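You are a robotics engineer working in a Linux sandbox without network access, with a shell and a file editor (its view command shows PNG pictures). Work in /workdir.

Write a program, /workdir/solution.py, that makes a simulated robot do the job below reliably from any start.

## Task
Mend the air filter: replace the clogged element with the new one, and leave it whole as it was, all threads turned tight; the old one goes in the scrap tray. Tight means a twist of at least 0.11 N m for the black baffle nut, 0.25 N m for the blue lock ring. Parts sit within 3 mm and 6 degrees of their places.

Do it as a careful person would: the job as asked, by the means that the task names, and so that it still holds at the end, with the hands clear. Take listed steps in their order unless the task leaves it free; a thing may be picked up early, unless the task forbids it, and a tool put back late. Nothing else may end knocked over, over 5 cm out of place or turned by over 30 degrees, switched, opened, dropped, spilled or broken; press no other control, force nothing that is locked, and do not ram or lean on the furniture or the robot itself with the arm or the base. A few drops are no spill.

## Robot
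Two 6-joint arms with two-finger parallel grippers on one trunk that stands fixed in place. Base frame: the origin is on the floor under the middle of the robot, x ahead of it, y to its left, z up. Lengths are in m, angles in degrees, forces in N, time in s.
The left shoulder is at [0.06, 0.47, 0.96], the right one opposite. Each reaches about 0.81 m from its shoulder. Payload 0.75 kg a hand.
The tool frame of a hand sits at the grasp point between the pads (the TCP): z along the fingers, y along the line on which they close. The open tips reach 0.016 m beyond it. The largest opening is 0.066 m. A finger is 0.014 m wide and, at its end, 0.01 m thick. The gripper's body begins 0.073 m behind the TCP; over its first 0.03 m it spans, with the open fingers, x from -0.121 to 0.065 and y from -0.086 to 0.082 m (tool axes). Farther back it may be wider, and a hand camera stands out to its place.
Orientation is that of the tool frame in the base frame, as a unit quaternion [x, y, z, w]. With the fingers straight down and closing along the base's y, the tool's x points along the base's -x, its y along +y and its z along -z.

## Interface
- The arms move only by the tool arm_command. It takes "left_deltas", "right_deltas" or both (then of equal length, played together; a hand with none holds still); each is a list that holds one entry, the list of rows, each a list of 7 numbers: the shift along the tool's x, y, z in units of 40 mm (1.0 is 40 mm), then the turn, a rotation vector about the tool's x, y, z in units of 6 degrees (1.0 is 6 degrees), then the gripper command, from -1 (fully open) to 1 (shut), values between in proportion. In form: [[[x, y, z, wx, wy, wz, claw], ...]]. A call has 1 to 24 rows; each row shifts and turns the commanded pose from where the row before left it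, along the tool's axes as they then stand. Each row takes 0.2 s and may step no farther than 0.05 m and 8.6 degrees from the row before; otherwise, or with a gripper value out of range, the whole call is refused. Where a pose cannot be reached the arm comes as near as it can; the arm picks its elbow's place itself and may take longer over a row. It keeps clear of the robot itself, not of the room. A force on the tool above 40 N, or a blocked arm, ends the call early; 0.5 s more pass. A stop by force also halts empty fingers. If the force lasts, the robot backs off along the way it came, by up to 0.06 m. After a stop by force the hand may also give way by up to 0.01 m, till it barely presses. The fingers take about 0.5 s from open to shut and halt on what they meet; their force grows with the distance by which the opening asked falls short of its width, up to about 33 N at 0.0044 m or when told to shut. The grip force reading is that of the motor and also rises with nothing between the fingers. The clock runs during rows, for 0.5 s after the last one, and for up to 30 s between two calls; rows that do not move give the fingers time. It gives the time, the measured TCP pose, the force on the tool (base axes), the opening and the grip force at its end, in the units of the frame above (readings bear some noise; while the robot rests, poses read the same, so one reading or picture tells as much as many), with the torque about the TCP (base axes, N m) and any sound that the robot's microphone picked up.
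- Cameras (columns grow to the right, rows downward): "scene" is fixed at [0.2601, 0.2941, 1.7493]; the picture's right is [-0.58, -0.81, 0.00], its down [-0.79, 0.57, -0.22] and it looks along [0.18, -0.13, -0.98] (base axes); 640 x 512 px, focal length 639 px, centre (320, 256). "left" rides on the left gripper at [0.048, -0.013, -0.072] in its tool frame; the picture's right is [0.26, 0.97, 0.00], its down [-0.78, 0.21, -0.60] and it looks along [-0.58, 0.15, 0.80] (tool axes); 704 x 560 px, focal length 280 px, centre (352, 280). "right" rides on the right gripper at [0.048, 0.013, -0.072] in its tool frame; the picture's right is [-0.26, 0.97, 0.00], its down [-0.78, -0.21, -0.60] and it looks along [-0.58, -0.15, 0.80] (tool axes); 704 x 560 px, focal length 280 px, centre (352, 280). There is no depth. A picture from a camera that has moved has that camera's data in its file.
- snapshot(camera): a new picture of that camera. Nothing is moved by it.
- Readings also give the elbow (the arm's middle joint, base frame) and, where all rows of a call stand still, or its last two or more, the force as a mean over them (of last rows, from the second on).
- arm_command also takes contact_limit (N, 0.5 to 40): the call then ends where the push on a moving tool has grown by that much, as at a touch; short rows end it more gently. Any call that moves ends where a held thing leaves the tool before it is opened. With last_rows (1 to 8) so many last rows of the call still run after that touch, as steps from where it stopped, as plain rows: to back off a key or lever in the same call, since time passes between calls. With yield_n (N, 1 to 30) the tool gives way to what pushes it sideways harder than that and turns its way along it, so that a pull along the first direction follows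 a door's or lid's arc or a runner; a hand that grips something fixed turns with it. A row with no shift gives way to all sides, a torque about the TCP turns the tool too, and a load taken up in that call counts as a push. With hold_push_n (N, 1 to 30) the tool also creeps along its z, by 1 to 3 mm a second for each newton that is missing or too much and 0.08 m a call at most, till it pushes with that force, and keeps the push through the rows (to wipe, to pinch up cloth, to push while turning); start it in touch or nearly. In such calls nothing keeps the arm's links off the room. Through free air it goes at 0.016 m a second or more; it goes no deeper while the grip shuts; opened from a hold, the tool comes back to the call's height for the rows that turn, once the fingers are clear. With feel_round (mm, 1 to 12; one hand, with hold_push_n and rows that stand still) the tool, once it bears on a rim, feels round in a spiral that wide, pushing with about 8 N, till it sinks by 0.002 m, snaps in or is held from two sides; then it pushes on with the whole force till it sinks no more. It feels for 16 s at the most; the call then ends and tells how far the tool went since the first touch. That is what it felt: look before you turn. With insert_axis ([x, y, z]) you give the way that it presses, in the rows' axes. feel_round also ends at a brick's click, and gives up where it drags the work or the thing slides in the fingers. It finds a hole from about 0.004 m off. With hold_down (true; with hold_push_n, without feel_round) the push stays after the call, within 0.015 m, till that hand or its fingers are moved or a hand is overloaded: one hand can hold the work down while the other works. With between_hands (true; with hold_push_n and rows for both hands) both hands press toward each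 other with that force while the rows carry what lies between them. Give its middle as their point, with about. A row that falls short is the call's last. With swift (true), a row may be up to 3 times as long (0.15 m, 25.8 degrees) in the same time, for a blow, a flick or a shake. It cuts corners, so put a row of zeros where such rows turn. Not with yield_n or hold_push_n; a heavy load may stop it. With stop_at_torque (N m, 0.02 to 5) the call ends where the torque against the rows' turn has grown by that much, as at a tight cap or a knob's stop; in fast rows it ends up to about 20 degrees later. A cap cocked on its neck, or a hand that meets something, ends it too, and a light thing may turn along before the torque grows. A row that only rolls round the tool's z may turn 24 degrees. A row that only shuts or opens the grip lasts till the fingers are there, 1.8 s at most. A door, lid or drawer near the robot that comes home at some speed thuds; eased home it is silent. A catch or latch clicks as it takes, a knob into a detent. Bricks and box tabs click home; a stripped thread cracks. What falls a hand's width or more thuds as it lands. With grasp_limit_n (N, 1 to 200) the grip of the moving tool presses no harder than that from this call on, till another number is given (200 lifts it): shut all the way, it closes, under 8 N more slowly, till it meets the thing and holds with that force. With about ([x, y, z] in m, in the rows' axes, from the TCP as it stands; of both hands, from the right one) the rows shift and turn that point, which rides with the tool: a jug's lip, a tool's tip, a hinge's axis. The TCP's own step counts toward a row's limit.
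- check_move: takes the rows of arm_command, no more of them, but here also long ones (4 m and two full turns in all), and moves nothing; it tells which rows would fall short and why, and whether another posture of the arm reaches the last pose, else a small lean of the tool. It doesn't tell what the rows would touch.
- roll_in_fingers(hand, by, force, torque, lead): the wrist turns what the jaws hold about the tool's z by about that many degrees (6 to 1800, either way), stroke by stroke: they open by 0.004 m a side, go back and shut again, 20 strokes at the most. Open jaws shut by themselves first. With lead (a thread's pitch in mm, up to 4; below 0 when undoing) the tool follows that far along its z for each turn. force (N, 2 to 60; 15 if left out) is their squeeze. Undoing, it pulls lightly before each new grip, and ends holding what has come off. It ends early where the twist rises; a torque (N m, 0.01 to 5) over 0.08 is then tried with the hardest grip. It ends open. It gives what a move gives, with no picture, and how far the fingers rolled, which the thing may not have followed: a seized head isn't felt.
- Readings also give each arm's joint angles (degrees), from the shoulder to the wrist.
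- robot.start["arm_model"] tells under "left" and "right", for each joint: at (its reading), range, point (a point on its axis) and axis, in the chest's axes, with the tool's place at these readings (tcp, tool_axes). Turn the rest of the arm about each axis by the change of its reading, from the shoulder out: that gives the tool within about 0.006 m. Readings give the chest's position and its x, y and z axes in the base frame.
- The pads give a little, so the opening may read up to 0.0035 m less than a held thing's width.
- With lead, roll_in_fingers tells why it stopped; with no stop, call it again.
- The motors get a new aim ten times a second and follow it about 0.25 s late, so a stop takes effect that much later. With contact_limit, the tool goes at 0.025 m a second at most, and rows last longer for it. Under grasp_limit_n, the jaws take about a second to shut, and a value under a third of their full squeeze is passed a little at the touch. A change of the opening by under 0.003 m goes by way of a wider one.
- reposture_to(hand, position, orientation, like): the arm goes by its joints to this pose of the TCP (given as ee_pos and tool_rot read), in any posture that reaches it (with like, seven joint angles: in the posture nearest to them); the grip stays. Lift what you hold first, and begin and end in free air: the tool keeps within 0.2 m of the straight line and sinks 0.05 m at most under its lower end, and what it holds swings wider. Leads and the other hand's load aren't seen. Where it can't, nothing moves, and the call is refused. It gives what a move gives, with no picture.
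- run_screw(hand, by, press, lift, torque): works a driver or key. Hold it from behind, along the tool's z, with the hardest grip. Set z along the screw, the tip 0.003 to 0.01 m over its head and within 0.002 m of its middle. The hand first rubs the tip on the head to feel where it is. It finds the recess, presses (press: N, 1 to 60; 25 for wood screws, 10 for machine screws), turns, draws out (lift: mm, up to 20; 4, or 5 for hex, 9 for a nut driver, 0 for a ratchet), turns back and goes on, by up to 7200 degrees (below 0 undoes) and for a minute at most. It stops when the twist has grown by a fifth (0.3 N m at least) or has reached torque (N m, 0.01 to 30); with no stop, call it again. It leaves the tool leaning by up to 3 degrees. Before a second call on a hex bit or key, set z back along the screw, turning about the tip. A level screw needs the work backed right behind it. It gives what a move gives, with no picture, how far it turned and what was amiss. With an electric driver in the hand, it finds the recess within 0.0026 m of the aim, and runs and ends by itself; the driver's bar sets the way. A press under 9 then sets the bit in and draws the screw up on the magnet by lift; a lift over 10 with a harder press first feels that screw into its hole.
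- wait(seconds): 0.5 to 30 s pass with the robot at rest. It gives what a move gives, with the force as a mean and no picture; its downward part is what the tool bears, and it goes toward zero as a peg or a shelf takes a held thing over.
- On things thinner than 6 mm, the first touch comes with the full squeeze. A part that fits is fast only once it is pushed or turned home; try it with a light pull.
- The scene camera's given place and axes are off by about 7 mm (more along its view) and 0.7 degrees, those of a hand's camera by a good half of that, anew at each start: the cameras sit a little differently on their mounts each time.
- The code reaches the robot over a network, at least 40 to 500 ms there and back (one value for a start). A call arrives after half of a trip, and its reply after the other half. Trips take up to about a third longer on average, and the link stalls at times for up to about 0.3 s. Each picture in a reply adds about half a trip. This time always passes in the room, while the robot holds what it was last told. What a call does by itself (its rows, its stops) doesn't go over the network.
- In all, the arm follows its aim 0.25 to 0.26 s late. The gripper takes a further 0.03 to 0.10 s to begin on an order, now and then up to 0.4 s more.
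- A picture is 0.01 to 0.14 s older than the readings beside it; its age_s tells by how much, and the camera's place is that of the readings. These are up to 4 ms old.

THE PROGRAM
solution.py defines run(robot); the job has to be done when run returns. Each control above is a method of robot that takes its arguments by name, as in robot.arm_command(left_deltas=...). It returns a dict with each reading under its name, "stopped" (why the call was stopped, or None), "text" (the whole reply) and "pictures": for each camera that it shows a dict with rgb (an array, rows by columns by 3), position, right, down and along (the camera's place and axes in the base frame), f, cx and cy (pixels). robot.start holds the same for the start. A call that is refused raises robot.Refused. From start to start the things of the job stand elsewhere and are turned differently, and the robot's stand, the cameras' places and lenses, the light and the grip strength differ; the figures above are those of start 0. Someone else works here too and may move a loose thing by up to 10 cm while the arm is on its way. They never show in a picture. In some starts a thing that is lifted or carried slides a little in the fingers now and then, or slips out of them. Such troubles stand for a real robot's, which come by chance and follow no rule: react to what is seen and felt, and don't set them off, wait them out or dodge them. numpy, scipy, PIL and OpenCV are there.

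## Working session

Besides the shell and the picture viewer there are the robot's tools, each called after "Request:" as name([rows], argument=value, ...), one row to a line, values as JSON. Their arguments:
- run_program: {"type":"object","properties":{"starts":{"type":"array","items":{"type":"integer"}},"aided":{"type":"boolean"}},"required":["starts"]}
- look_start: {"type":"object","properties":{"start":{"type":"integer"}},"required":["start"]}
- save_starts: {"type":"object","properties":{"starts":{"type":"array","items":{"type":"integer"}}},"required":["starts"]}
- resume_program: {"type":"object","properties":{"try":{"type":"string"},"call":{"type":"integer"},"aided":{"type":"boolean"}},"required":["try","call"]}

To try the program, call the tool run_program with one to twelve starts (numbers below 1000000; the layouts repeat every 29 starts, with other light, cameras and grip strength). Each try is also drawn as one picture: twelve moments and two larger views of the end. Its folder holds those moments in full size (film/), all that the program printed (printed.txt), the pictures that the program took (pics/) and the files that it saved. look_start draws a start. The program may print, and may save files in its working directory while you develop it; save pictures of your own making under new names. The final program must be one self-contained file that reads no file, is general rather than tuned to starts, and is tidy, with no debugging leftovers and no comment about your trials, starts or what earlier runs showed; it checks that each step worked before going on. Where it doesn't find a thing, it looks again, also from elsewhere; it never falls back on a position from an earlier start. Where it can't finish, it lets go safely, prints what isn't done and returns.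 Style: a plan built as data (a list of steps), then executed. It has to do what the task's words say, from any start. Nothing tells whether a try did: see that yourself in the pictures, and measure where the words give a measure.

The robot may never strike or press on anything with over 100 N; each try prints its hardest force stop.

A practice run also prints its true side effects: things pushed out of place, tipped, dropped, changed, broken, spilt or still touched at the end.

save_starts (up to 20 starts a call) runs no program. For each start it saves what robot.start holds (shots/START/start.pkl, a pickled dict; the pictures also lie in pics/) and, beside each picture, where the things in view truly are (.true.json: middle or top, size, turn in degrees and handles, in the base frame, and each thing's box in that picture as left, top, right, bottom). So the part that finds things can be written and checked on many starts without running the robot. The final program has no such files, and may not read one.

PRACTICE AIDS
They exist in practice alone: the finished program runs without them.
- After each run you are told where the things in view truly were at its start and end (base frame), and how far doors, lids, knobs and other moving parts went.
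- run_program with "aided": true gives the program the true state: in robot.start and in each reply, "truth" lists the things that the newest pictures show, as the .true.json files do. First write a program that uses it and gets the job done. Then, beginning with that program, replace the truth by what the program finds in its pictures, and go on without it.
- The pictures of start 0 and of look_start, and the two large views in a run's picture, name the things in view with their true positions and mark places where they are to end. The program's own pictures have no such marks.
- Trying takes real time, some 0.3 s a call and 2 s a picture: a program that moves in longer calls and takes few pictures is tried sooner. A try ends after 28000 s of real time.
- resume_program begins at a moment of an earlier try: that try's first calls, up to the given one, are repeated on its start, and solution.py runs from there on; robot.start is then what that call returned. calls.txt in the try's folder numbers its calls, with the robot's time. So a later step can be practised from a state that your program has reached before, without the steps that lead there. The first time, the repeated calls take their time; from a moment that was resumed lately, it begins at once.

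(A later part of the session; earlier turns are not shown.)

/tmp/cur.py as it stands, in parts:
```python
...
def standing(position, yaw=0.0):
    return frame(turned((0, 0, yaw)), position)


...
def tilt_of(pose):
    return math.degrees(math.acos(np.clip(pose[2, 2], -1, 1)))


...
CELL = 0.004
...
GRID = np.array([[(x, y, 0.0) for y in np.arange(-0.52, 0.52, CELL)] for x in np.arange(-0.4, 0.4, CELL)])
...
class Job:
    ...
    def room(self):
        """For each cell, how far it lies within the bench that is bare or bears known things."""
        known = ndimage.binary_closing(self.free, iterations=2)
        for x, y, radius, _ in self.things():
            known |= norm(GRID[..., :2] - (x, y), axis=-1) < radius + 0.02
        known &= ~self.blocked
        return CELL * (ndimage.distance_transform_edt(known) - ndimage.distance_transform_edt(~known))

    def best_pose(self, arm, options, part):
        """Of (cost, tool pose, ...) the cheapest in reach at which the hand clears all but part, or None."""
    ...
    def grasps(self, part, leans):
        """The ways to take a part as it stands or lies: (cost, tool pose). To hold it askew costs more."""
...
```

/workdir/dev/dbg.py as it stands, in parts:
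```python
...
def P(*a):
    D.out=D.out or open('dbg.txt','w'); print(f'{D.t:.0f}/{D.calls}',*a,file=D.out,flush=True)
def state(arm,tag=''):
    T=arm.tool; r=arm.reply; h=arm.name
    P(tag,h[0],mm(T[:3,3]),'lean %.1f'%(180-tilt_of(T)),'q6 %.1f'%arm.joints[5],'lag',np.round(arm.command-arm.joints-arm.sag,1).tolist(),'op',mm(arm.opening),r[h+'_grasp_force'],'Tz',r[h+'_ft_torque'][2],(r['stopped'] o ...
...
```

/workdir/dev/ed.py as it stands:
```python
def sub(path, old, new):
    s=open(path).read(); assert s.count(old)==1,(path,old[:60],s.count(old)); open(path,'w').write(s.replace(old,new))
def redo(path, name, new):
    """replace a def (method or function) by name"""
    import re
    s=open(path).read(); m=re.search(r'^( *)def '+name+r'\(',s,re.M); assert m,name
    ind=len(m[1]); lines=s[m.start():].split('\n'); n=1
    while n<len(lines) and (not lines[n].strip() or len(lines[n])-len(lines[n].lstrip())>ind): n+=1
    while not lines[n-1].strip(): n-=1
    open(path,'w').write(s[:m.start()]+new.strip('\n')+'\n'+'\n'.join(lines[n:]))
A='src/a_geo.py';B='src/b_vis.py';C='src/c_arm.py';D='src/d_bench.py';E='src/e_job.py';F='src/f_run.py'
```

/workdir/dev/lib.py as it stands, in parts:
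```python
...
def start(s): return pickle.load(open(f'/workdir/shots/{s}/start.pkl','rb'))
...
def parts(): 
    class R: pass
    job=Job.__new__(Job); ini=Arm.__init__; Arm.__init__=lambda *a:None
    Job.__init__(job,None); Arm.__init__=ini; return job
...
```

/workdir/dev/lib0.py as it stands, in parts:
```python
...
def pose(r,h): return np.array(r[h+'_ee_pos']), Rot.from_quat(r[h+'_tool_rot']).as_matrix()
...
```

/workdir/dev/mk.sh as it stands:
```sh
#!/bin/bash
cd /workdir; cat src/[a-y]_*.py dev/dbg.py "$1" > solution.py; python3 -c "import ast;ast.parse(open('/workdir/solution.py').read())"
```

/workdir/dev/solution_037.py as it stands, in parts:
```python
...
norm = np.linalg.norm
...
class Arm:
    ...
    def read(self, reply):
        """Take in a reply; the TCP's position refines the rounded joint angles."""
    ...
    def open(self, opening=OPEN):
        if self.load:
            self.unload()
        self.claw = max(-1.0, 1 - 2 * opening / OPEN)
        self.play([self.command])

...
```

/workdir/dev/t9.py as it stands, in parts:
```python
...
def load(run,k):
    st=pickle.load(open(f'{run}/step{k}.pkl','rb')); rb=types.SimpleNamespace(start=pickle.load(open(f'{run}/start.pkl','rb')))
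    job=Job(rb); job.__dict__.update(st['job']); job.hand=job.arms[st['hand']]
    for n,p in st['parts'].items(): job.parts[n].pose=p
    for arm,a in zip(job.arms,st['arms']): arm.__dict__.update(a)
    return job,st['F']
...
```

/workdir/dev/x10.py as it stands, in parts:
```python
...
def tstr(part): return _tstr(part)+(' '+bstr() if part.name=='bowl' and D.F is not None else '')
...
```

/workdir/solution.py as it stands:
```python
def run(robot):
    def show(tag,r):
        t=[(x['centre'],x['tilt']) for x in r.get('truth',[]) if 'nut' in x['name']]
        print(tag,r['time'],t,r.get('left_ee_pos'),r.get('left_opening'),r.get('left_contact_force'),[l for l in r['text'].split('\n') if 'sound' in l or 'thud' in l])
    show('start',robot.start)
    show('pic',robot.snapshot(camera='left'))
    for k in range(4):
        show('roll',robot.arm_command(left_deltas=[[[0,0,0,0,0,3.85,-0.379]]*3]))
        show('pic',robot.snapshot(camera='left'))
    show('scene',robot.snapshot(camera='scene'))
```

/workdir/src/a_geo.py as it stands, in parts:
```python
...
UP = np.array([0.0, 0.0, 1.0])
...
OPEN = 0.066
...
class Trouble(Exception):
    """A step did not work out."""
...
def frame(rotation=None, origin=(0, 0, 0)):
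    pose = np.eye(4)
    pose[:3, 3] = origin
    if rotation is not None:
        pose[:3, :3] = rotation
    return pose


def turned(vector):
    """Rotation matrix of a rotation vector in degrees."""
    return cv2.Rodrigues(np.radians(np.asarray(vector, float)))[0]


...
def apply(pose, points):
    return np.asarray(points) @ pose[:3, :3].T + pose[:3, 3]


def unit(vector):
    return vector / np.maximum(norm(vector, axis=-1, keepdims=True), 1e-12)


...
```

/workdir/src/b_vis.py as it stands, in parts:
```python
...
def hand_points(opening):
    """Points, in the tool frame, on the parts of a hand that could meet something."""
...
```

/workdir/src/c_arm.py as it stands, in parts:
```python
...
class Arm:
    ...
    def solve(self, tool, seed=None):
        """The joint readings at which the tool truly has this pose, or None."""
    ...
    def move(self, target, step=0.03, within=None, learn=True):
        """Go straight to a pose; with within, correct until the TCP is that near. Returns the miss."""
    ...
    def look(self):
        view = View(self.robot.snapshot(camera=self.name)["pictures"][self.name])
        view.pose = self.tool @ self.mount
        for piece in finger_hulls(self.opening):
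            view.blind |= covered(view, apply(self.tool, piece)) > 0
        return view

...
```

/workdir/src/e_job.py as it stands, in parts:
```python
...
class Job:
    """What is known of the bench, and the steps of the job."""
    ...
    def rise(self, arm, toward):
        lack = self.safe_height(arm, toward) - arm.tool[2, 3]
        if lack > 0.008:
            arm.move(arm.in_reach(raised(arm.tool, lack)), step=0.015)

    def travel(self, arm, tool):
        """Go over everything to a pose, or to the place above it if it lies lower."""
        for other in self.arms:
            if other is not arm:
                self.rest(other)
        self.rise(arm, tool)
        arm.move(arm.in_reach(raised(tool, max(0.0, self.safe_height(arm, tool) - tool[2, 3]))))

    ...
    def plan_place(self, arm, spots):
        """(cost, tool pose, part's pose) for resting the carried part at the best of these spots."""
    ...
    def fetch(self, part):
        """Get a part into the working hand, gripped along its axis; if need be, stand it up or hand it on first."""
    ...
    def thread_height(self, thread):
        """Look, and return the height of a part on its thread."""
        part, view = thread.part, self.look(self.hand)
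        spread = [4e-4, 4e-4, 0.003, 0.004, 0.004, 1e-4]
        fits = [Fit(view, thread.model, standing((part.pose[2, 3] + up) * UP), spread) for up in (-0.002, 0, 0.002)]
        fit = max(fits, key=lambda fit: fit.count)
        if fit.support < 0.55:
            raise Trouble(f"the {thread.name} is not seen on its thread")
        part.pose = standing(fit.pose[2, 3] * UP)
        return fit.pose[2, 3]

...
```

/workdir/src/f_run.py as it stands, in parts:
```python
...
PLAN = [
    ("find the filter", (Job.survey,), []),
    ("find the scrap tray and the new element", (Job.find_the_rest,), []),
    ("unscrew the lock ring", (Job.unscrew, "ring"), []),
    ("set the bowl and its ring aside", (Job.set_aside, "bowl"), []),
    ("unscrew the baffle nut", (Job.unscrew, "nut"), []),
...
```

Request:
resume_program(try="040_start601", call=166, aided=true)

```text
start 601: the program crashed; ended at 319 s after 1 calls; force stops 0; side effects: none; picture: runs/041_start601/film.png
truly, at the start (base frame, m): yellow swirl ring middle [0.465, 0.08, 0.796], turned -90.0 degrees; new element middle [0.484, -0.104, 0.755], turned 168.0 degrees; clear filter bowl middle [0.465, 0.08, 0.831], turned -90.0 degrees; black baffle nut middle [0.465, 0.08, 0.836], turned -90.0 degrees; blue lock ring middle [0.465, 0.08, 0.797], turned -90.0 degrees; clogged element middle [0.465, 0.08, 0.814], turned -90.0 degrees; filter scrap top [0.459, 0.346, 0.744], turned -77.0 degrees; leaflet middle [0.678, 0.045, 0.873], turned -82.0 degrees; scrap tray middle [0.459, 0.346, 0.754], turned -77.0 degrees
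truly, at the end (base frame, m): yellow swirl ring middle [0.465, 0.08, 0.796], turned -90.0 degrees; new element middle [0.484, -0.104, 0.755], turned 168.0 degrees; clear filter bowl middle [0.384, 0.195, 0.779], turned -45.0 degrees; black baffle nut middle [0.465, 0.08, 0.842], turned 63.0 degrees; blue lock ring middle [0.384, 0.196, 0.748], turned 6.0 degrees; clogged element middle [0.465, 0.08, 0.814], turned -90.0 degrees; filter scrap top [0.459, 0.346, 0.744], turned -77.0 degrees; leaflet middle [0.678, 0.045, 0.873], turned -82.0 degrees; green abrasive flap middle [0.431, -0.494, 0.766], turned 0.0 degrees; scrap tray middle [0.459, 0.346, 0.754], turned -77.0 degrees; blue abrasive flap middle [0.431, -0.54, 0.766], turned 0.0 degrees; blue abrasive flap middle [0.495, -0.494, 0.766], turned 0.0 degrees; red abrasive flap middle [0.495, -0.54, 0.766], turned 0.0 degrees; red abrasive flap middle [0.431, -0.586, 0.766], turned 0.0 degrees; cream flap holder middle [0.495, -0.54, 0.747], turned -90.0 degrees; red abrasive flap middle [0.559, -0.494, 0.766], turned 0.0 degrees
start 318.8 [([0.465, 0.08, 0.842], 0)] [0.4667, 0.0839, 0.8636] 0.0457 [4.5, -3.6, 1.3] []
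Traceback (most recent call last):
  File "solution.py", line 6, in run
    show('pic',robot.snapshot(camera='left'))
    ~~~~^^^^^^^^^^^^^^^^^^^^^^^^^^^^^^^^^^^^^
  File "solution.py", line 4, in show
    print(tag,r['time'],t,r.get('left_ee_pos'),r.get('left_opening'),r.get('left_contact_force'),[l for l in r['text'].split('\n') if 'sound' in l or 'thud' in l])
              ~^^^^^^^^
KeyError: 'time'
```

```bash
cd /workdir; sed -i "s/r\['time'\]/r.get('time')/" solution.py
```

```text
(no output)
```

Request:
resume_program(try="040_start601", call=166, aided=true)

```text
start 601: the program ran to its end; ended at 326 s after 10 calls; force stops 0; side effects: none; picture: runs/042_start601/film.png
truly, at the start (base frame, m): yellow swirl ring middle [0.465, 0.08, 0.796], turned -90.0 degrees; new element middle [0.484, -0.104, 0.755], turned 168.0 degrees; clear filter bowl middle [0.465, 0.08, 0.831], turned -90.0 degrees; black baffle nut middle [0.465, 0.08, 0.836], turned -90.0 degrees; blue lock ring middle [0.465, 0.08, 0.797], turned -90.0 degrees; clogged element middle [0.465, 0.08, 0.814], turned -90.0 degrees; filter scrap top [0.459, 0.346, 0.744], turned -77.0 degrees; leaflet middle [0.678, 0.045, 0.873], turned -82.0 degrees; scrap tray middle [0.459, 0.346, 0.754], turned -77.0 degrees
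truly, at the end (base frame, m): yellow swirl ring middle [0.465, 0.08, 0.796], turned -90.0 degrees; new element middle [0.484, -0.104, 0.755], turned 168.0 degrees; clear filter bowl middle [0.384, 0.195, 0.779], turned -45.0 degrees; black baffle nut middle [0.465, 0.08, 0.842], turned 63.0 degrees; blue lock ring middle [0.384, 0.196, 0.748], turned 6.0 degrees; clogged element middle [0.465, 0.08, 0.814], turned -90.0 degrees; filter scrap top [0.459, 0.346, 0.744], turned -77.0 degrees; leaflet middle [0.678, 0.045, 0.873], turned -82.0 degrees; green abrasive flap middle [0.431, -0.494, 0.766], turned 0.0 degrees; scrap tray middle [0.459, 0.346, 0.754], turned -77.0 degrees; blue abrasive flap middle [0.431, -0.54, 0.766], turned 0.0 degrees; blue abrasive flap middle [0.495, -0.494, 0.766], turned 0.0 degrees; red abrasive flap middle [0.495, -0.54, 0.766], turned 0.0 degrees; red abrasive flap middle [0.431, -0.586, 0.766], turned 0.0 degrees; cream flap holder middle [0.495, -0.54, 0.747], turned -90.0 degrees; red abrasive flap middle [0.559, -0.494, 0.766], turned 0.0 degrees
start 318.8 [([0.465, 0.08, 0.842], 0)] [0.4667, 0.0839, 0.8636] 0.0457 [4.5, -3.6, 1.3] []
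pic None [([0.465, 0.08, 0.842], 0)] None None None []
roll 320.3 [([0.465, 0.08, 0.842], 0)] [0.467, 0.0836, 0.8634] 0.0457 [0.4, -0.5, -1.2] []
pic None [([0.465, 0.08, 0.842], 0)] None None None []
roll 321.9 [([0.465, 0.08, 0.842], 0)] [0.4666, 0.084, 0.8627] 0.0457 [1.2, -1.0, -0.8] []
pic None [([0.465, 0.08, 0.842], 0)] None None None []
roll 323.5 [([0.465, 0.08, 0.842], 0)] [0.4666, 0.0844, 0.8627] 0.0457 [9.5, -9.3, 2.1] []
pic None [([0.465, 0.08, 0.842], 0)] None None None []
roll 325.0 [([0.465, 0.08, 0.842], 0)] [0.4667, 0.0843, 0.8623] 0.0457 [-1.7, 2.0, -0.5] []
pic None [([0.465, 0.08, 0.842], 0)] None None None []
scene None [([0.465, 0.08, 0.842], 0)] None None None []
```

Request:
resume_program(try="040_start601", call=167, aided=true)

```text
start 601: the program ran to its end; ended at 328 s after 10 calls; force stops 0; side effects: none; picture: runs/043_start601/film.png
truly, at the start (base frame, m): yellow swirl ring middle [0.465, 0.08, 0.796], turned -90.0 degrees; new element middle [0.484, -0.104, 0.755], turned 168.0 degrees; clear filter bowl middle [0.465, 0.08, 0.831], turned -90.0 degrees; black baffle nut middle [0.465, 0.08, 0.836], turned -90.0 degrees; blue lock ring middle [0.465, 0.08, 0.797], turned -90.0 degrees; clogged element middle [0.465, 0.08, 0.814], turned -90.0 degrees; filter scrap top [0.459, 0.346, 0.744], turned -77.0 degrees; leaflet middle [0.678, 0.045, 0.873], turned -82.0 degrees; scrap tray middle [0.459, 0.346, 0.754], turned -77.0 degrees
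truly, at the end (base frame, m): yellow swirl ring middle [0.465, 0.08, 0.796], turned -90.0 degrees; new element middle [0.484, -0.104, 0.755], turned 168.0 degrees; clear filter bowl middle [0.384, 0.195, 0.779], turned -45.0 degrees; black baffle nut middle [0.465, 0.08, 0.842], turned 63.0 degrees; blue lock ring middle [0.384, 0.196, 0.748], turned 6.0 degrees; clogged element middle [0.465, 0.08, 0.814], turned -90.0 degrees; leaflet middle [0.678, 0.045, 0.873], turned -82.0 degrees; green abrasive flap middle [0.431, -0.494, 0.766], turned 0.0 degrees; scrap tray middle [0.459, 0.346, 0.754], turned -77.0 degrees; blue abrasive flap middle [0.431, -0.54, 0.766], turned 0.0 degrees; blue abrasive flap middle [0.495, -0.494, 0.766], turned 0.0 degrees; red abrasive flap middle [0.495, -0.54, 0.766], turned 0.0 degrees; red abrasive flap middle [0.431, -0.586, 0.766], turned 0.0 degrees; cream flap holder middle [0.495, -0.54, 0.747], turned -90.0 degrees; red abrasive flap middle [0.559, -0.494, 0.766], turned 0.0 degrees; green abrasive flap middle [0.495, -0.586, 0.766], turned 0.0 degrees
start 322.5 [([0.465, 0.08, 0.842], 0)] [0.467, 0.0846, 0.8627] 0.0457 [0.6, -0.1, 0.2] []
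pic None [([0.465, 0.08, 0.842], 0)] None None None []
roll 323.8 [([0.465, 0.08, 0.842], 0)] [0.4669, 0.0846, 0.8625] 0.0457 [3.5, -2.8, 0.6] []
pic None [([0.465, 0.08, 0.842], 0)] None None None []
roll 324.9 [([0.465, 0.08, 0.842], 0)] [0.4669, 0.0845, 0.8626] 0.0457 [-0.2, 0.5, -0.5] []
pic None [([0.465, 0.08, 0.842], 0)] None None None []
roll 326.0 [([0.465, 0.08, 0.842], 0)] [0.4657, 0.0832, 0.8627] 0.0457 [1.0, -0.3, 0.1] []
pic None [([0.465, 0.08, 0.842], 0)] None None None []
roll 327.2 [([0.465, 0.08, 0.842], 0)] [0.4656, 0.0823, 0.8641] 0.0457 [-12.6, 12.4, -2.1] []
pic None [([0.465, 0.08, 0.842], 0)] None None None []
scene None [([0.465, 0.08, 0.842], 0)] None None None []
```

```bash
cd /workdir; cp dev/solution_037.py solution.py; cat > /tmp/scan.py <<'E'
import pickle,glob,numpy as np,os
n=0
for f in sorted(glob.glob('/workdir/runs/0*/log.pkl')):
    try: L=pickle.load(open(f,'rb'))
    except Exception as e: continue
    if not L or not any(l.get('truth') for l in L): continue
    dbg=open(os.path.dirname(f)+'/dbg.txt').read()
    if 'DROPPED' in dbg: continue
    n+=1; last={}
    for i,l in enumerate(L):
        held={'bowl':('blue lock ring','clear filter bowl'),'baffle nut':('black baffle nut',),'clogged element':('clogged element',),'new element':('new element',)}.get(l.get('load'),())
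        for h in held: last.pop(h,None)
        for name,t in (l.get('truth') or {}).items():
            if name in held: continue
            c=np.array(t['centre'])
            if name in last and np.linalg.norm(c[:2]-last[name][0][:2])>.012:
                print(f.split('/')[-2],name,last[name][1],'->',l['tag'],np.round((last[name][0]-(*l['F'],.74))*1000),np.round((c-(*l['F'],.74))*1000),'d %.0f'%(1000*np.linalg.norm(c[:2]-last[name][0][:2])))
            last[name]=(c,l['tag'])
print(n)
E
python3 /tmp/scan.py | cut -c1-190
```

```text
Traceback (most recent call last):
  File "/tmp/scan.py", line 6, in <module>
    if not L or not any(l.get('truth') for l in L): continue
                    ~~~^^^^^^^^^^^^^^^^^^^^^^^^^^^
  File "/tmp/scan.py", line 6, in <genexpr>
    if not L or not any(l.get('truth') for l in L): continue
                        ^^^^^
AttributeError: 'tuple' object has no attribute 'get'
```

```bash
cd /workdir; sed -i "s/if not L or not any/if not L or not isinstance(L[0],dict) or 'F' not in L[0] or not any/" /tmp/scan.py; python3 /tmp/scan.py | cut -c1-190
```

```text
Traceback (most recent call last):
  File "/tmp/scan.py", line 6, in <module>
    if not L or not isinstance(L[0],dict) or 'F' not in L[0] or not any(l.get('truth') for l in L): continue
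                               ~^^^
KeyError: 0
```

```bash
cd /workdir; sed -i "s/if not L or not isinstance/if not L or not isinstance(L,list) or not isinstance/" /tmp/scan.py; python3 /tmp/scan.py | cut -c1-190
```

```text
021_start2 black baffle nut 430 put the baffle nut on  -> 434 put the baffle nut on  [-64. 109.   7.] [-87.  56.   7.] d 58
021_start3 new element 544 put the new element on -> 550 put the new element on [-112. -125.   15.] [ -88. -185.   15.] d 65
024_start125 new element 360 put the new element on -> 363 put the new element on [ -15. -257.   15.] [  48. -295.   15.] d 74
024_start127 black baffle nut 550 put the baffle nut on  -> 555 put the baffle nut on  [-75. 130.   7.] [-13. 136.   7.] d 62
024_start133 new element 462 put the new element on -> 467 put the new element on [  20. -176.   15.] [ -32. -168.   15.] d 53
025_start129 black baffle nut 458 exp -> 462 exp [-77. 125.   7.] [-124.  212.    7.] d 99
026_start200 black baffle nut 476 put the baffle nut on  -> 480 put the baffle nut on  [-76. 127.   7.] [-50. 219.   7.] d 96
026_start204 new element 496 put the new element on -> 502 put the new element on [ 106. -228.   15.] [ 123. -179.   15.] d 52
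026_start207 black baffle nut 454 put the baffle nut on  -> 457 put the baffle nut on  [-75. 128.   7.] [-94.  34.   7.] d 96
026_start211 black baffle nut 555 put the baffle nut on  -> 561 put the baffle nut on  [ 36. 209.   7.] [ 84. 184.   7.] d 54
027_start205 black baffle nut 1588 exp -> 1593 exp [-75.  97.   7.] [-140.  144.    7.] d 80
029_start133 new element 595 exp -> 600 exp [-113.  -74.   15.] [ -94. -142.   15.] d 71
029_start204 black baffle nut 843 exp -> 849 exp [-66. 110.   7.] [-118.  138.    7.] d 59
029_start300 black baffle nut 911 exp -> 915 exp [200.  70.   7.] [188. 137.   7.] d 68
029_start307 new element 685 exp -> 689 exp [-112.  -76.   15.] [-120.   22.   15.] d 98
67
```

```bash
cd /workdir; python3 - <<'E'
exec(open('dev/ed.py').read())
sub(E,'''        if fit.support < 0.55:
            raise Trouble(f"the {thread.name} is not seen on its thread")''','''        if fit.support < 0.55:
            part.lost = True
            raise Trouble(f"the {thread.name} is not seen on its thread")''')
E
cat > dev/x11.py <<'E'

# the nut vanishes from its thread without the program knowing
def exp(job):
    part,arm=job.parts['nut'],job.hand; believed=part.pose
    job.fetch(part)
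    rng=np.random.default_rng(int(abs(arm.state[9])*1000))
    shift=np.array([.087,-.051,0]) if abs(arm.state[6]-.465)<.02 and abs(arm.state[7]-.08)<.02 else turned((0,0,rng.uniform(90,270)))@(rng.uniform(.07,.1),0,0)
    spot=turned((0,0,-arm.state[9]))@shift
    option=job.plan_place(arm,[(0,spot+.03*UP)])
    job.travel(arm,option[1]); job.look(arm); arm.move(option[1],step=.015); arm.open(OPEN); job.robot.wait(seconds=2)
    job.robot.snapshot(camera=arm.name); P('PLACED',tstr(part))
    job.rise(arm,arm.tool); part.pose=believed
Job.exp=exp
PLAN[5:5]=[('exp',(exp,),[]),PLAN[4]]
E
dev/mk.sh dev/x11.py; python3 - <<'E'
import cv2,numpy as np,glob
fs=sorted(glob.glob('/workdir/runs/040_start607/pics/*.png'))
print([f.split('/')[-1][:-4] for f in fs[14:40]])
E
sed -n 62,110p runs/040_start607/calls.txt | awk '{printf "%s:%s:%s ", $1,$2,substr($4,1,1)}'
```

```text
['030_left', '033_left', '040_left', '051_left', '059_left', '068_left', '076_left', '081_left', '085_left', '088_left', '098_left', '101_left', '105_left', '107_left', '116_left', '120_left', '123_left', '125_left', '129_left', '132_left', '134_left', '141_left', '147_left', '149_left', '151_left', '161_left']
62:139.9:s 63:141.4:a 64:143.5:a 65:143.8:s 66:146.9:a 67:148.8:a 68:149.1:s 69:151.0:a 70:154.5:a 71:155.5:a 72:156.9:a 73:158.9:a 74:159.9:a 75:160.9:a 76:161.2:s 77:163.2:a 78:164.2:a 79:164.5:s 80:165.8:a 81:167.4:a 82:167.7:s 83:170.9:a 84:171.2:s 85:173.3:a 86:177.7:a 87:178.7:a 88:180.1:a 89:181.9:a 90:182.9:a 91:183.9:a 92:184.3:s 93:186.5:a 94:187.5:a 95:187.8:s 96:189.3:a 97:191.2:a 98:191.5:s 99:194.9:a 100:195.2:s 101:197.1:a 102:201.3:a 103:201.7:s 104:205.0:a 105:207.6:a 106:207.9:s 107:211.8:a 108:212.1:s 109:215.6:a 110:217.4:a 
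```

Request:
run_program(starts=[601,603,608], aided=true)

```text
start 601: the program ran to its end; ended at 395 s after 210 calls; force stops 0; side effects: none; picture: runs/044_start601/film.png
truly, at the start (base frame, m): yellow swirl ring middle [0.465, 0.08, 0.796], turned -90.0 degrees; new element middle [0.484, -0.104, 0.755], turned 168.0 degrees; clear filter bowl middle [0.465, 0.08, 0.831], turned -90.0 degrees; black baffle nut middle [0.465, 0.08, 0.836], turned -90.0 degrees; blue lock ring middle [0.465, 0.08, 0.797], turned -90.0 degrees; clogged element middle [0.465, 0.08, 0.814], turned -90.0 degrees; filter scrap top [0.459, 0.346, 0.744], turned -77.0 degrees; leaflet middle [0.678, 0.045, 0.873], turned -82.0 degrees; scrap tray middle [0.459, 0.346, 0.754], turned -77.0 degrees
truly, at the end (base frame, m): yellow swirl ring middle [0.465, 0.08, 0.796], turned -90.0 degrees; new element middle [0.484, -0.104, 0.755], turned 168.0 degrees; clear filter bowl middle [0.386, 0.195, 0.779], turned -45.0 degrees; black baffle nut middle [0.395, 0.466, 0.747], turned 126.0 degrees; blue lock ring middle [0.385, 0.196, 0.748], turned 6.0 degrees; clogged element middle [0.465, 0.08, 0.814], turned -90.0 degrees; filter scrap top [0.459, 0.346, 0.744], turned -77.0 degrees; green abrasive flap middle [0.431, -0.494, 0.766], turned 0.0 degrees; blue abrasive flap middle [0.431, -0.54, 0.766], turned 0.0 degrees; blue abrasive flap middle [0.495, -0.494, 0.766], turned 0.0 degrees; scrap tray middle [0.459, 0.346, 0.754], turned -77.0 degrees; red abrasive flap middle [0.495, -0.54, 0.766], turned 0.0 degrees; red abrasive flap middle [0.431, -0.586, 0.766], turned 0.0 degrees; cream flap holder middle [0.495, -0.54, 0.747], turned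 -90.0 degrees; red abrasive flap middle [0.559, -0.494, 0.766], turned 0.0 degrees; green abrasive flap middle [0.495, -0.586, 0.766], turned 0.0 degrees
Trying to exp: the left hand cannot set the baffle nut down.
Trying to exp: the left hand cannot set the baffle nut down.
Trying to exp: the left hand cannot set the baffle nut down.
Trying to exp: the left hand cannot set the baffle nut down.
Trying to exp: the left hand cannot set the baffle nut down.
Not done: exp; unscrew the baffle nut; set the baffle nut aside; put the clogged element in the scrap tray; put the new element on the filter; put the baffle nut on the stud; turn the baffle nut tight; put the bowl and its ring back; turn the lock ring tight; see that the clogged element still lies in the scrap tray; take the hands clear; end.

start 603: the program ran to its end; ended at 908 s after 495 calls; force stops 0; side effects: none; picture: runs/044_start603/film.png
truly, at the start (base frame, m): yellow swirl ring middle [0.365, 0.08, 0.796], turned -90.0 degrees; new element middle [0.358, -0.115, 0.755], turned 94.0 degrees; clear filter bowl middle [0.365, 0.08, 0.831], turned -90.0 degrees; black baffle nut middle [0.365, 0.08, 0.836], turned -90.0 degrees; blue lock ring middle [0.365, 0.08, 0.797], turned -90.0 degrees; clogged element middle [0.365, 0.08, 0.814], turned -90.0 degrees; filter scrap top [0.344, 0.253, 0.744], turned -72.0 degrees; scrap tray middle [0.344, 0.253, 0.754], turned -72.0 degrees; leaflet middle [0.6, 0.128, 0.873], turned -105.0 degrees
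truly, at the end (base frame, m): new element middle [0.365, 0.079, 0.814], turned 94.0 degrees; clear filter bowl middle [0.365, 0.08, 0.831], turned -83.0 degrees; black baffle nut middle [0.365, 0.08, 0.836], turned 12.0 degrees; blue lock ring middle [0.365, 0.08, 0.797], turned 71.0 degrees; clogged element middle [0.344, 0.252, 0.759], turned -45.0 degrees; filter scrap top [0.344, 0.252, 0.744], turned -72.0 degrees; green abrasive flap middle [0.331, -0.494, 0.766], turned 0.0 degrees; blue abrasive flap middle [0.395, -0.494, 0.766], turned 0.0 degrees; red abrasive flap middle [0.459, -0.494, 0.766], turned 0.0 degrees; blue abrasive flap middle [0.331, -0.54, 0.766], turned 0.0 degrees; red abrasive flap middle [0.395, -0.54, 0.766], turned 0.0 degrees; blue abrasive flap middle [0.459, -0.54, 0.766], turned 0.0 degrees; cream flap holder middle [0.395, -0.54, 0.747], turned -90.0 degrees; red abrasive flap middle [0.331, -0.586, 0.766], turned 0.0 degrees; green abrasive flap middle [0.395, -0.586, 0.766], turned 0.0 degrees; scrap tray middle [0.344, 0.252, 0.754], turned -72.0 degrees
Trying to unscrew the baffle nut: the baffle nut is not seen on its thread.
The filter is mended and the clogged element is in the scrap tray.

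start 608: the program ran to its end; ended at 770 s after 442 calls; force stops 0; side effects: none; picture: runs/044_start608/film.png
truly, at the start (base frame, m): yellow swirl ring middle [0.465, 0.13, 0.796], turned -90.0 degrees; new element middle [0.349, 0.058, 0.755], turned -67.0 degrees; clear filter bowl middle [0.465, 0.13, 0.831], turned -90.0 degrees; black baffle nut middle [0.465, 0.13, 0.836], turned -90.0 degrees; blue lock ring middle [0.465, 0.13, 0.797], turned -90.0 degrees; clogged element middle [0.465, 0.13, 0.814], turned -90.0 degrees; filter scrap top [0.395, 0.355, 0.744], turned -76.0 degrees; scrap tray middle [0.395, 0.355, 0.754], turned -76.0 degrees
truly, at the end (base frame, m): yellow swirl ring middle [0.465, 0.13, 0.796], turned -90.0 degrees; new element middle [0.465, 0.13, 0.814], turned -68.0 degrees; clear filter bowl middle [0.465, 0.13, 0.831], turned -90.0 degrees; black baffle nut middle [0.465, 0.13, 0.836], turned -32.0 degrees; blue lock ring middle [0.465, 0.13, 0.797], turned -155.0 degrees; clogged element middle [0.396, 0.356, 0.759], turned -60.0 degrees; filter scrap top [0.395, 0.355, 0.744], turned -76.0 degrees; green abrasive flap middle [0.431, -0.444, 0.766], turned 0.0 degrees; blue abrasive flap middle [0.431, -0.49, 0.766], turned 0.0 degrees; scrap tray middle [0.395, 0.355, 0.754], turned -76.0 degrees; blue abrasive flap middle [0.495, -0.444, 0.766], turned 0.0 degrees; red abrasive flap middle [0.431, -0.536, 0.766], turned 0.0 degrees; red abrasive flap middle [0.495, -0.49, 0.766], turned 0.0 degrees; green abrasive flap middle [0.495, -0.536, 0.766], turned 0.0 degrees; cream flap holder middle [0.495, -0.49, 0.747], turned -90.0 degrees; red abrasive flap middle [0.559, -0.444, 0.766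], turned 0.0 degrees
Trying to unscrew the baffle nut: the baffle nut is not seen on its thread.
The filter is mended and the clogged element is in the scrap tray.
```

```bash
cd /workdir; cat > solution.py <<'E'
def run(robot):
    def show(tag,r):
        t=[(x['centre'],x['tilt']) for x in r.get('truth',[]) if 'ring' in x['name'] and 'blue' in x['name'] or 'bowl' in x['name']]
        print(tag,r.get('time'),t,r.get('left_ee_pos'),r.get('left_opening'),r.get('left_grasp_force'),r.get('left_contact_force'),r.get('stopped'))
    show('start',robot.start)
    for k in range(8):
        show('up',robot.arm_command(left_deltas=[[[0,0,-.125,0,0,0,1]]*2]))
        show('   pic',robot.snapshot(camera='left'))
E
```

```text
(no output)
```

Request:
resume_program(try="040_start607", call=69, aided=true)

```text
start 607: the program ran to its end; ended at 159 s after 16 calls; force stops 0; side effects: filter bowl is still touched; picture: runs/045_start607/film.png
truly, at the start (base frame, m): yellow swirl ring middle [0.465, 0.08, 0.796], turned -90.0 degrees; new element middle [0.542, -0.233, 0.755], turned -125.0 degrees; clear filter bowl middle [0.465, 0.08, 0.831], turned -90.0 degrees; black baffle nut middle [0.465, 0.08, 0.836], turned -90.0 degrees; blue lock ring middle [0.465, 0.08, 0.797], turned -90.0 degrees; clogged element middle [0.465, 0.08, 0.814], turned -90.0 degrees; filter scrap top [0.433, 0.295, 0.744], turned -120.0 degrees; scrap tray middle [0.433, 0.295, 0.754], turned -120.0 degrees; leaflet middle [0.714, 0.085, 0.873], turned -109.0 degrees
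truly, at the end (base frame, m): yellow swirl ring middle [0.465, 0.08, 0.796], turned -90.0 degrees; new element middle [0.542, -0.233, 0.755], turned -125.0 degrees; clear filter bowl middle [0.463, 0.082, 0.897], turned -90.0 degrees; black baffle nut middle [0.465, 0.08, 0.836], turned -90.0 degrees; blue lock ring middle [0.465, 0.08, 0.863], turned -25.0 degrees; clogged element middle [0.465, 0.08, 0.814], turned -90.0 degrees; filter scrap top [0.433, 0.295, 0.744], turned -120.0 degrees; leaflet middle [0.714, 0.085, 0.873], turned -109.0 degrees; scrap tray middle [0.433, 0.295, 0.754], turned -120.0 degrees; green abrasive flap middle [0.431, -0.494, 0.766], turned 0.0 degrees; blue abrasive flap middle [0.431, -0.54, 0.766], turned 0.0 degrees; blue abrasive flap middle [0.495, -0.494, 0.766], turned 0.0 degrees; red abrasive flap middle [0.431, -0.586, 0.766], turned 0.0 degrees; red abrasive flap middle [0.495, -0.54, 0.766], turned 0.0 degrees; cream flap holder middle [0.495, -0.54, 0.747], turned -90.0 degrees; red abrasive flap middle [0.559, -0.494, 0.766], turned 0.0 degrees
start 146.2 [([0.465, 0.08, 0.832], 0), ([0.465, 0.08, 0.802], 0)] [0.4633, 0.0796, 0.8397] 0.0365 19.2 [4.1, -4.8, 0.1] None
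up 147.3 [([0.464, 0.081, 0.832], 0), ([0.465, 0.08, 0.802], 0)] [0.4625, 0.0805, 0.8402] 0.0365 19.8 [-1.4, 0.9, -7.4] None
   pic None [([0.464, 0.081, 0.832], 1), ([0.465, 0.08, 0.802], 0)] None None None None None
up 149.0 [([0.464, 0.081, 0.839], 1), ([0.465, 0.081, 0.805], 1)] [0.4619, 0.0809, 0.8469] 0.0365 19.6 [-0.7, 0.7, -8.4] None
   pic None [([0.464, 0.081, 0.839], 1), ([0.465, 0.081, 0.805], 1)] None None None None None
up 150.7 [([0.464, 0.081, 0.847], 1), ([0.464, 0.081, 0.813], 1)] [0.4618, 0.081, 0.8554] 0.0364 20.0 [-0.3, -0.8, -8.3] None
   pic None [([0.464, 0.081, 0.848], 1), ([0.464, 0.081, 0.813], 1)] None None None None None
up 152.3 [([0.464, 0.081, 0.858], 0), ([0.464, 0.081, 0.824], 0)] [0.4617, 0.0811, 0.8661] 0.0364 19.8 [-1.0, 0.8, -8.3] None
   pic None [([0.464, 0.081, 0.858], 0), ([0.464, 0.081, 0.824], 0)] None None None None None
up 153.9 [([0.463, 0.082, 0.867], 2), ([0.464, 0.081, 0.833], 2)] [0.4604, 0.0824, 0.8753] 0.037 20.0 [-2.7, 2.7, -7.1] None
   pic None [([0.463, 0.082, 0.867], 2), ([0.464, 0.081, 0.833], 2)] None None None None None
up 155.5 [([0.463, 0.082, 0.877], 2), ([0.465, 0.08, 0.843], 2)] [0.4606, 0.0822, 0.885] 0.0366 19.4 [-3.1, 2.7, -6.6] None
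   pic None [([0.463, 0.082, 0.877], 2), ([0.465, 0.08, 0.843], 2)] None None None None None
up 157.1 [([0.464, 0.082, 0.887], 2), ([0.465, 0.08, 0.853], 2)] [0.461, 0.0818, 0.8949] 0.0366 19.8 [-2.6, 1.5, -8.1] None
   pic None [([0.464, 0.082, 0.887], 2), ([0.465, 0.08, 0.853], 2)] None None None None None
up 158.7 [([0.463, 0.082, 0.897], 2), ([0.465, 0.08, 0.862], 2)] [0.4609, 0.0822, 0.9046] 0.0366 19.3 [-1.9, 1.7, -6.9] None
   pic None [([0.463, 0.082, 0.897], 2), ([0.465, 0.08, 0.863], 2)] None None None None None
```

```bash
cd /workdir; python3 - <<'E'
import cv2,numpy as np
d='runs/040_start607/pics/'
ns=[85,88,98,101,105,107,116,120,123,125,129,132]
ims=[]
for n in ns:
    im=cv2.imread(f'{d}{n:03d}_left.png')[130:500,170:540]; im=cv2.resize(im,None,fx=.85,fy=.85); cv2.putText(im,str(n),(5,20),0,.7,(0,0,255),2); ims.append(im)
cv2.imwrite('/tmp/a.png',np.vstack([np.hstack(ims[i:i+4]) for i in range(0,12,4)]))
E
for r in 024_start129 026_start203 030_start211; do echo == $r; grep -B4 -A3 -m1 "slipped" runs/$r/dbg.txt | cut -c1-220; done
```

```text
== 024_start129
662/381    shut n4 l [126.7, 39.5, 51.9] lean 0.1 q6 -7.9 lag [0.0, -0.0, 0.0, 0.1, -0.0, 0.0] op 36.1 18.2 Tz 0.01 
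665/383   #88 hold [-2.3, 0.3, 53.8] -0.8 s 0.80 at [127.8, 38.4, 24.7] tilt 1.1  TRUE [127.0, 39.0] foot 24 tilt 0 yaw -20.0
665/383  pick bowl left True [127.1, 39.5, 51.5] yaw -45 lean 0
667/384   STOP l [127.1, 38.7, 164.8] lean 0.2 q6 -7.7 lag [-0.0, 1.9, -1.2, -0.0, 0.5, 0.1] op 0.0 14.3 Tz 0.03 stopped in row 9 (left hand): the held thing left the tool; the comman
667/384 TROUBLE in move the bowl slipped out of the fingers
671/389   #89 sight bowl True [127.5, 45.2, 2.0] tilt 1.1  TRUE [127.0, 45.0] foot 0 tilt 0 yaw -27.0
671/389  recovered
671/389 STEP 10 put the bowl and its ring back real 1001
== 026_start203
129/69   #16 sight bowl True [-0.1, -0.0, 55.2] tilt 1.4  TRUE [0.0, 0.0] foot 54 tilt 0 yaw -37.0
135/73   #17 sight bowl True [0.1, -0.4, 54.6] tilt 1.5  TRUE [0.0, 0.0] foot 54 tilt 0 yaw -37.0
144/78    shut l [-0.2, -0.4, 104.6] lean 0.2 q6 -21.8 lag [0.0, -0.0, 0.0, -0.0, 0.1, -0.1] op 36.4 19.4 Tz 0.01 
146/79   STOP l [0.7, -0.8, 149.1] lean 0.6 q6 -22.0 lag [-0.1, 1.2, -0.5, 0.0, 0.2, -0.0] op 0.0 8.2 Tz -0.02 stopped in row 12 (left hand): the held thing left the tool; the comma
146/79 TROUBLE in move the bowl slipped out of the fingers
152/85   #18 sight bowl True [-0.4, 0.2, 55.4] tilt 0.8  TRUE [0.0, 0.0] foot 54 tilt 0 yaw -36.0
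152/85  recovered
152/85 STEP 3 set the bowl and its ring aside real 212
== 030_start211
132/64   #15 sight bowl True [0.3, -0.2, 51.4] tilt 0.5  TRUE [0.0, 0.0] foot 54 tilt 0 yaw -31.0
135/66   #16 sight bowl True [0.5, -0.5, 51.0] tilt 0.6  TRUE [0.0, 0.0] foot 54 tilt 0 yaw -31.0
145/71    shut l [0.3, -0.7, 100.6] lean 0.0 q6 -27.8 lag [0.0, -0.1, 0.1, -0.0, 0.0, -0.0] op 36.7 18.0 Tz 0.01 
148/72   STOP l [0.5, -1.2, 149.9] lean 0.4 q6 -27.9 lag [-0.0, 1.2, -0.5, -0.1, 0.2, -0.2] op 5.0 0.0 Tz 0.04 stopped in row 13 (left hand): the held thing left the tool; the comma
148/72 TROUBLE in move the bowl slipped out of the fingers
154/78   #17 sight bowl True [0.1, 0.3, 52.2] tilt 0.1  TRUE [0.0, 0.0] foot 54 tilt 0 yaw -34.0
154/78  recovered
158/81   #18 sight bowl True [0.2, 0.2, 52.1] tilt 0.1  TRUE [0.0, 0.0] foot 54 tilt 0 yaw -34.0
```

View /tmp/a.png

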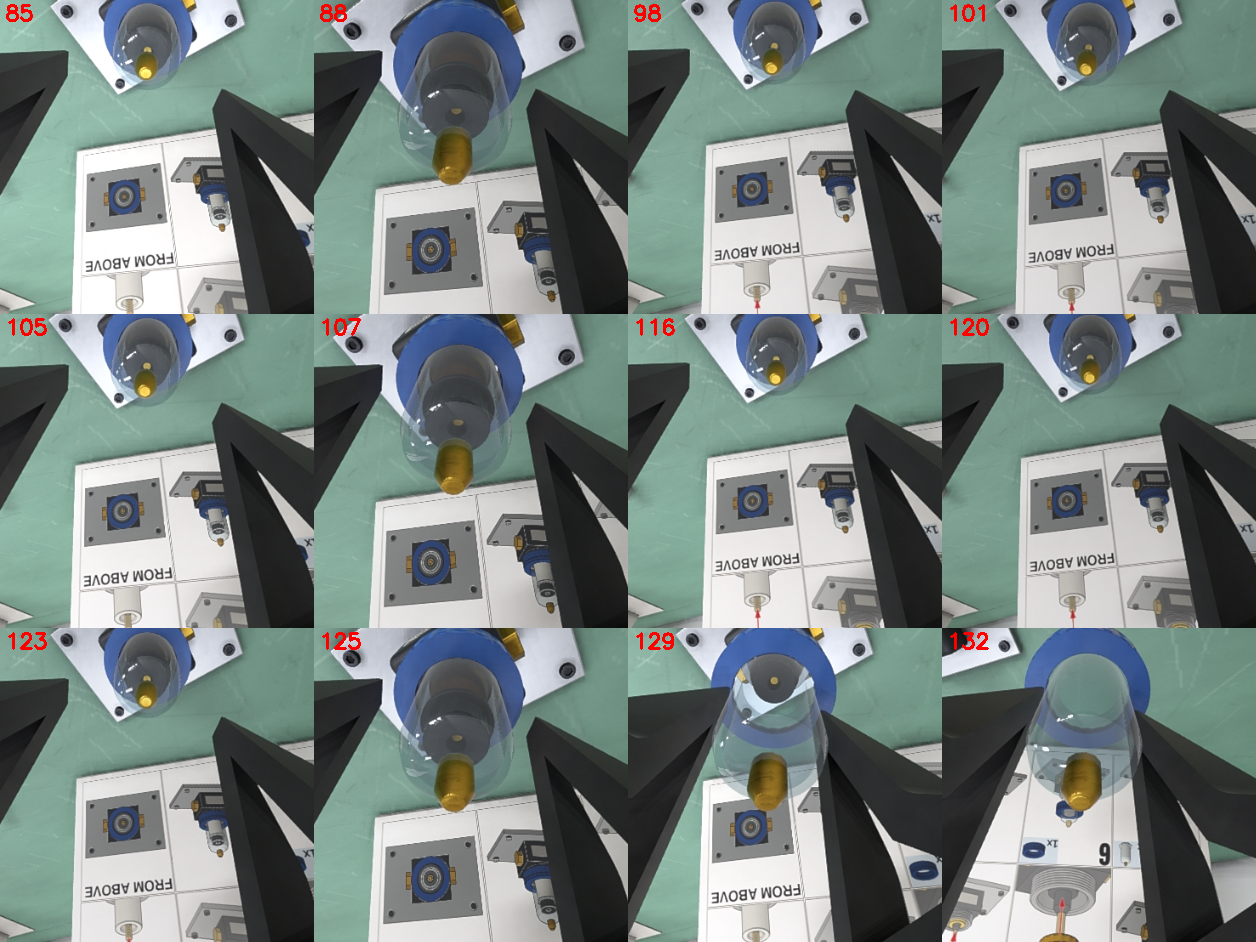

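```bash
cd /workdir; cp dev/solution_037.py solution.py; cat src/[a-y]_*.py > /tmp/cur.py; cat > /tmp/reach.py <<'E'
import pickle,sys
exec(open('/tmp/cur.py').read())
def load(run,step):
    st=pickle.load(open(f'/workdir/runs/{run}/step{step}.pkl','rb'))
    class R: start=pickle.load(open(f'/workdir/runs/{run}/start.pkl','rb'))
    job=Job(R); job.__dict__.update(st['job']); job.hand=job.arms[st['hand']]
    for n,p in st['parts'].items(): job.parts[n].pose=p
    for arm,a in zip(job.arms,st['arms']): arm.__dict__.update(a)
    return job
job=load('044_start601',5); part=job.parts['nut']; yaw=job.hand.state[9]
print(yaw,[a.shoulder for a in job.arms])
def check(shift):
    part.pose=standing(turned((0,0,-yaw))@np.r_[shift,0]); out=''
    for arm in job.arms:
        o=job.best_pose(arm,job.grasps(part,(0,15,-15,28,-28,38,-38,46,-46)),part)
        out+=f' {arm.name[0]}:'+('  --   ' if o is None else f'{180-tilt_of(o[1]):2.0f}/{o[0]:4.1f}')
    return out
print(check((.087,-.051)))
for r in (.06,.08,.1,.14):
    for a in range(0,360,45): print(r,a,check(r*np.array([math.cos(math.radians(a)),math.sin(math.radians(a))])),end=' |' if a%180!=135 else '\n')
E
python3 /tmp/reach.py
```

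```text
-0.3565802633464431 [array([-0.41112793,  0.38625802,  0.21779829]), array([-0.38137507, -0.56519009,  0.22563707])]
 l:  --    r:  --   
0.06 0  l:  --    r:  --    |0.06 45  l:  --    r:  --    |0.06 90  l:  --    r:  --    |0.06 135  l:  --    r:  --   
0.06 180  l:  --    r:  --    |0.06 225  l:  --    r:  --    |0.06 270  l:  --    r:  --    |0.06 315  l:  --    r:  --   
0.08 0  l:  --    r:  --    |0.08 45  l:  --    r:  --    |0.08 90  l:  --    r:  --    |0.08 135  l:  --    r:  --   
0.08 180  l:15/ 7.4 r:  --    |0.08 225  l:  --    r:  --    |0.08 270  l:  --    r:  --    |0.08 315  l:  --    r:  --   
0.1 0  l:  --    r:  --    |0.1 45  l: 0/ 7.0 r:  --    |0.1 90  l:  --    r:  --    |0.1 135  l:  --    r:  --   
0.1 180  l:28/ 5.0 r:28/ 5.7 |0.1 225  l: 0/ 5.2 r:15/ 5.1 |0.1 270  l:  --    r:  --    |0.1 315  l:  --    r:  --   
0.14 0  l:28/ 9.3 r:  --    |0.14 45  l: 0/ 2.4 r:  --    |0.14 90  l: 0/ 6.4 r:  --    |0.14 135  l:  --    r:  --   
0.14 180  l: 0/ 2.6 r:15/ 3.9 |0.14 225  l: 0/ 0.4 r: 0/ 0.4 |0.14 270  l:28/ 6.8 r: 0/ 0.2 |0.14 315  l:  --    r:28/ 4.6
```

```bash
cd /workdir; ls -d runs/0*/step8.pkl | wc -l; ls runs/0*/step8.pkl | cut -d/ -f2 | tr '\n' ' '; cat > /tmp/why.py <<'E'
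exec(open('/tmp/reach.py').read().split("print(check((.087")[0])
for shift in ((0,-.1),(.087,-.051),(.1,0),(0,.1)):
    part.pose=standing(turned((0,0,-yaw))@np.r_[shift,0])
    things=job.things(part); shape=np.r_[hand_points(part.gape), hand_points(part.gape) - 0.04 * UP]
    for arm in job.arms:
        n=[0,0,0,0]; best=-1
        for cost,tool in job.grasps(part,(0,15,-15,28,-28,38,-38,46,-46)):
            points=apply(tool,shape); aside = norm(points[:, None, :2] - things[:, :2], axis=2) - things[:, 2]
            g=np.maximum(aside, points[:, 2:] - things[:, 3]); gap=g.min()
            reach=all(arm.solve(frame(origin=m) @ tool) is not None for m in (0.005 * unit(tool[:3, 3] - arm.shoulder), 0.04 * UP))
            n[0]+=gap>.001; n[1]+=points[:,2].min()>.0005; n[2]+=reach; n[3]+=gap>.001 and reach and points[:,2].min()>.0005
            if reach and points[:,2].min()>.0005 and gap>best: best=gap; w=things[g.min(0).argmin()],180-tilt_of(tool),points[g.min(1).argmin()]
        print(shift,arm.name,n,round(best,4),np.round(w[0],3),round(w[1]),np.round(w[2],3))
E
python3 /tmp/why.py
```

```text
51
014_start15 015_start15 017_start15 018_start0 018_start12 018_start2 020_start15 021_start0 021_start1 021_start12 021_start14 021_start2 021_start3 024_start120 024_start121 024_start122 024_start123 024_start124 024_start125 024_start126 024_start127 024_start129 024_start131 024_start132 024_start133 026_start200 026_start201 026_start202 026_start203 026_start204 026_start205 026_start206 026_start207 026_start208 026_start209 026_start210 026_start211 035_start400 035_start401 035_start402 035_start403 035_start404 035_start405 035_start406 035_start407 035_start408 035_start409 035_start410 035_start411 044_start603 044_start608 -0.3565802633464431 [array([-0.41112793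,  0.38625802,  0.21779829]), array([-0.38137507, -0.56519009,  0.22563707])]
(0, -0.1) left [np.int64(1), np.int64(192), 37, np.int64(0)] -0.0056 [ 0.    -0.028  0.066  0.014] 28 [ 0.026 -0.083  0.003]
(0, -0.1) right [np.int64(1), np.int64(192), 68, np.int64(0)] 0.0009 [ 0.    -0.028  0.066  0.014] 15 [-0.022 -0.091  0.007]
(0.087, -0.051) left [np.int64(54), np.int64(192), 25, np.int64(0)] -0.004 [0.    0.    0.026 0.06 ] 28 [0.014 0.017 0.054]
(0.087, -0.051) right [np.int64(54), np.int64(192), 6, np.int64(0)] -0.004 [0.    0.    0.016 0.105] 38 [ 0.011 -0.005  0.098]
(0.1, 0) left [np.int64(107), np.int64(192), 38, np.int64(0)] 0.0001 [0.    0.028 0.066 0.014] 28 [0.061 0.003 0.014]
(0.1, 0) right [np.int64(107), np.int64(192), 0, np.int64(0)] -1 [0.    0.028 0.066 0.014] 28 [0.061 0.003 0.014]
(0, 0.1) left [np.int64(0), np.int64(192), 158, np.int64(0)] 0.0009 [0.    0.028 0.066 0.014] 15 [0.022 0.091 0.007]
(0, 0.1) right [np.int64(0), np.int64(192), 0, np.int64(0)] -1 [0.    0.028 0.066 0.014] 15 [0.022 0.091 0.007]
```

```bash
cd /workdir; cat > /tmp/mc.py <<'E'
import pickle,sys,glob
from multiprocessing import Pool
exec(open(sys.argv[1]).read())
def load(run,step):
    st=pickle.load(open(f'{run}/step{step}.pkl','rb'))
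    class R: start=pickle.load(open(f'{run}/start.pkl','rb'))
    job=Job(R); job.__dict__.update(st['job']); job.hand=job.arms[st['hand']]
    for n,p in st['parts'].items(): job.parts[n].pose=p
    for arm,a in zip(job.arms,st['arms']): arm.__dict__.update(a)
    return job
def one(a):
    run,step,key,mode=a; job=load(run,step); part=job.parts[key]; home=part.pose[:3,3]*(1,1,0)*(mode=='moved'); rng=np.random.default_rng(abs(hash(run[-3:]).real)%1 + int(run[-3:])+step); out=[]
    part.pose=None; room=job.room(); free=ndimage.binary_closing(job.free,iterations=3)
    while len(out)<int(sys.argv[2]):
        p=home+turned((0,0,rng.uniform(0,360)))@((rng.uniform(.05,.1) if mode=='moved' else rng.uniform(.055,.13)),0,0)
        edge=norm(np.maximum(abs(p[:2])-(.05,.07),0))
        if mode=='moved' and edge<part.radius+.005 or 0<edge<part.radius: continue
        if norm(p-job.tray)<.085 or any(q is not part and q.pose is not None and norm(q.pose[:2,3]-p[:2])<q.radius+part.radius+.005 for q in job.parts.values()): continue
        i,j=np.round((p[:2]-GRID[0,0,:2])/CELL).astype(int)
        if room[i,j]<.015: continue
        part.pose=standing(p+(edge==0)*.008*UP); ok=None
        for arm in sorted(job.arms,key=lambda a:a is not job.hand):
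            ok=job.best_pose(arm,job.grasps(part,(0,15,-15,28,-28,38,-38,46,-46)),part)
            if ok: break
        out.append((key,mode,run[-12:],np.round(p[:2]*1000),round(edge*1000),ok is not None)); part.pose=None
    return out
runs=sorted(glob.glob('/workdir/runs/035_start*')+glob.glob('/workdir/runs/026_start*'))
with Pool() as pool: R=sum(pool.map(one,[(r,*c) for r in runs for c in ((7,'new','moved'),(8,'nut','moved'),(8,'nut','fell'))]),[])
for key,mode in (('new','moved'),('nut','moved'),('nut','fell')):
    S=[r for r in R if r[:2]==(key,mode)]; bad=[r for r in S if not r[-1]]
    print(key,mode,len(bad),'/',len(S),'on plate',sum(r[4]==0 for r in bad),'/',sum(r[4]==0 for r in S))
    if mode=='moved': print('  ',' '.join(f'{r[2][-3:]}{r[3].astype(int).tolist()}e{r[4]}' for r in bad[:25]))
E
nproc; time python3 /tmp/mc.py /tmp/cur.py 12
```

```text
2
new moved 3 / 288 on plate 0 / 0
   200[180, -26]e130 200[205, -52]e155 200[174, 0]e124
nut moved 9 / 288 on plate 0 / 0
   200[5, 97]e27 203[-76, -5]e26 209[96, -3]e46 210[-6, -95]e25 210[-26, -94]e24 403[73, -1]e23 403[122, 128]e92 405[5, 92]e22 405[-1, 90]e20
nut fell 108 / 288 on plate 56 / 56
real	8m21.326s
user	15m55.086s
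sys	0m4.192s
```

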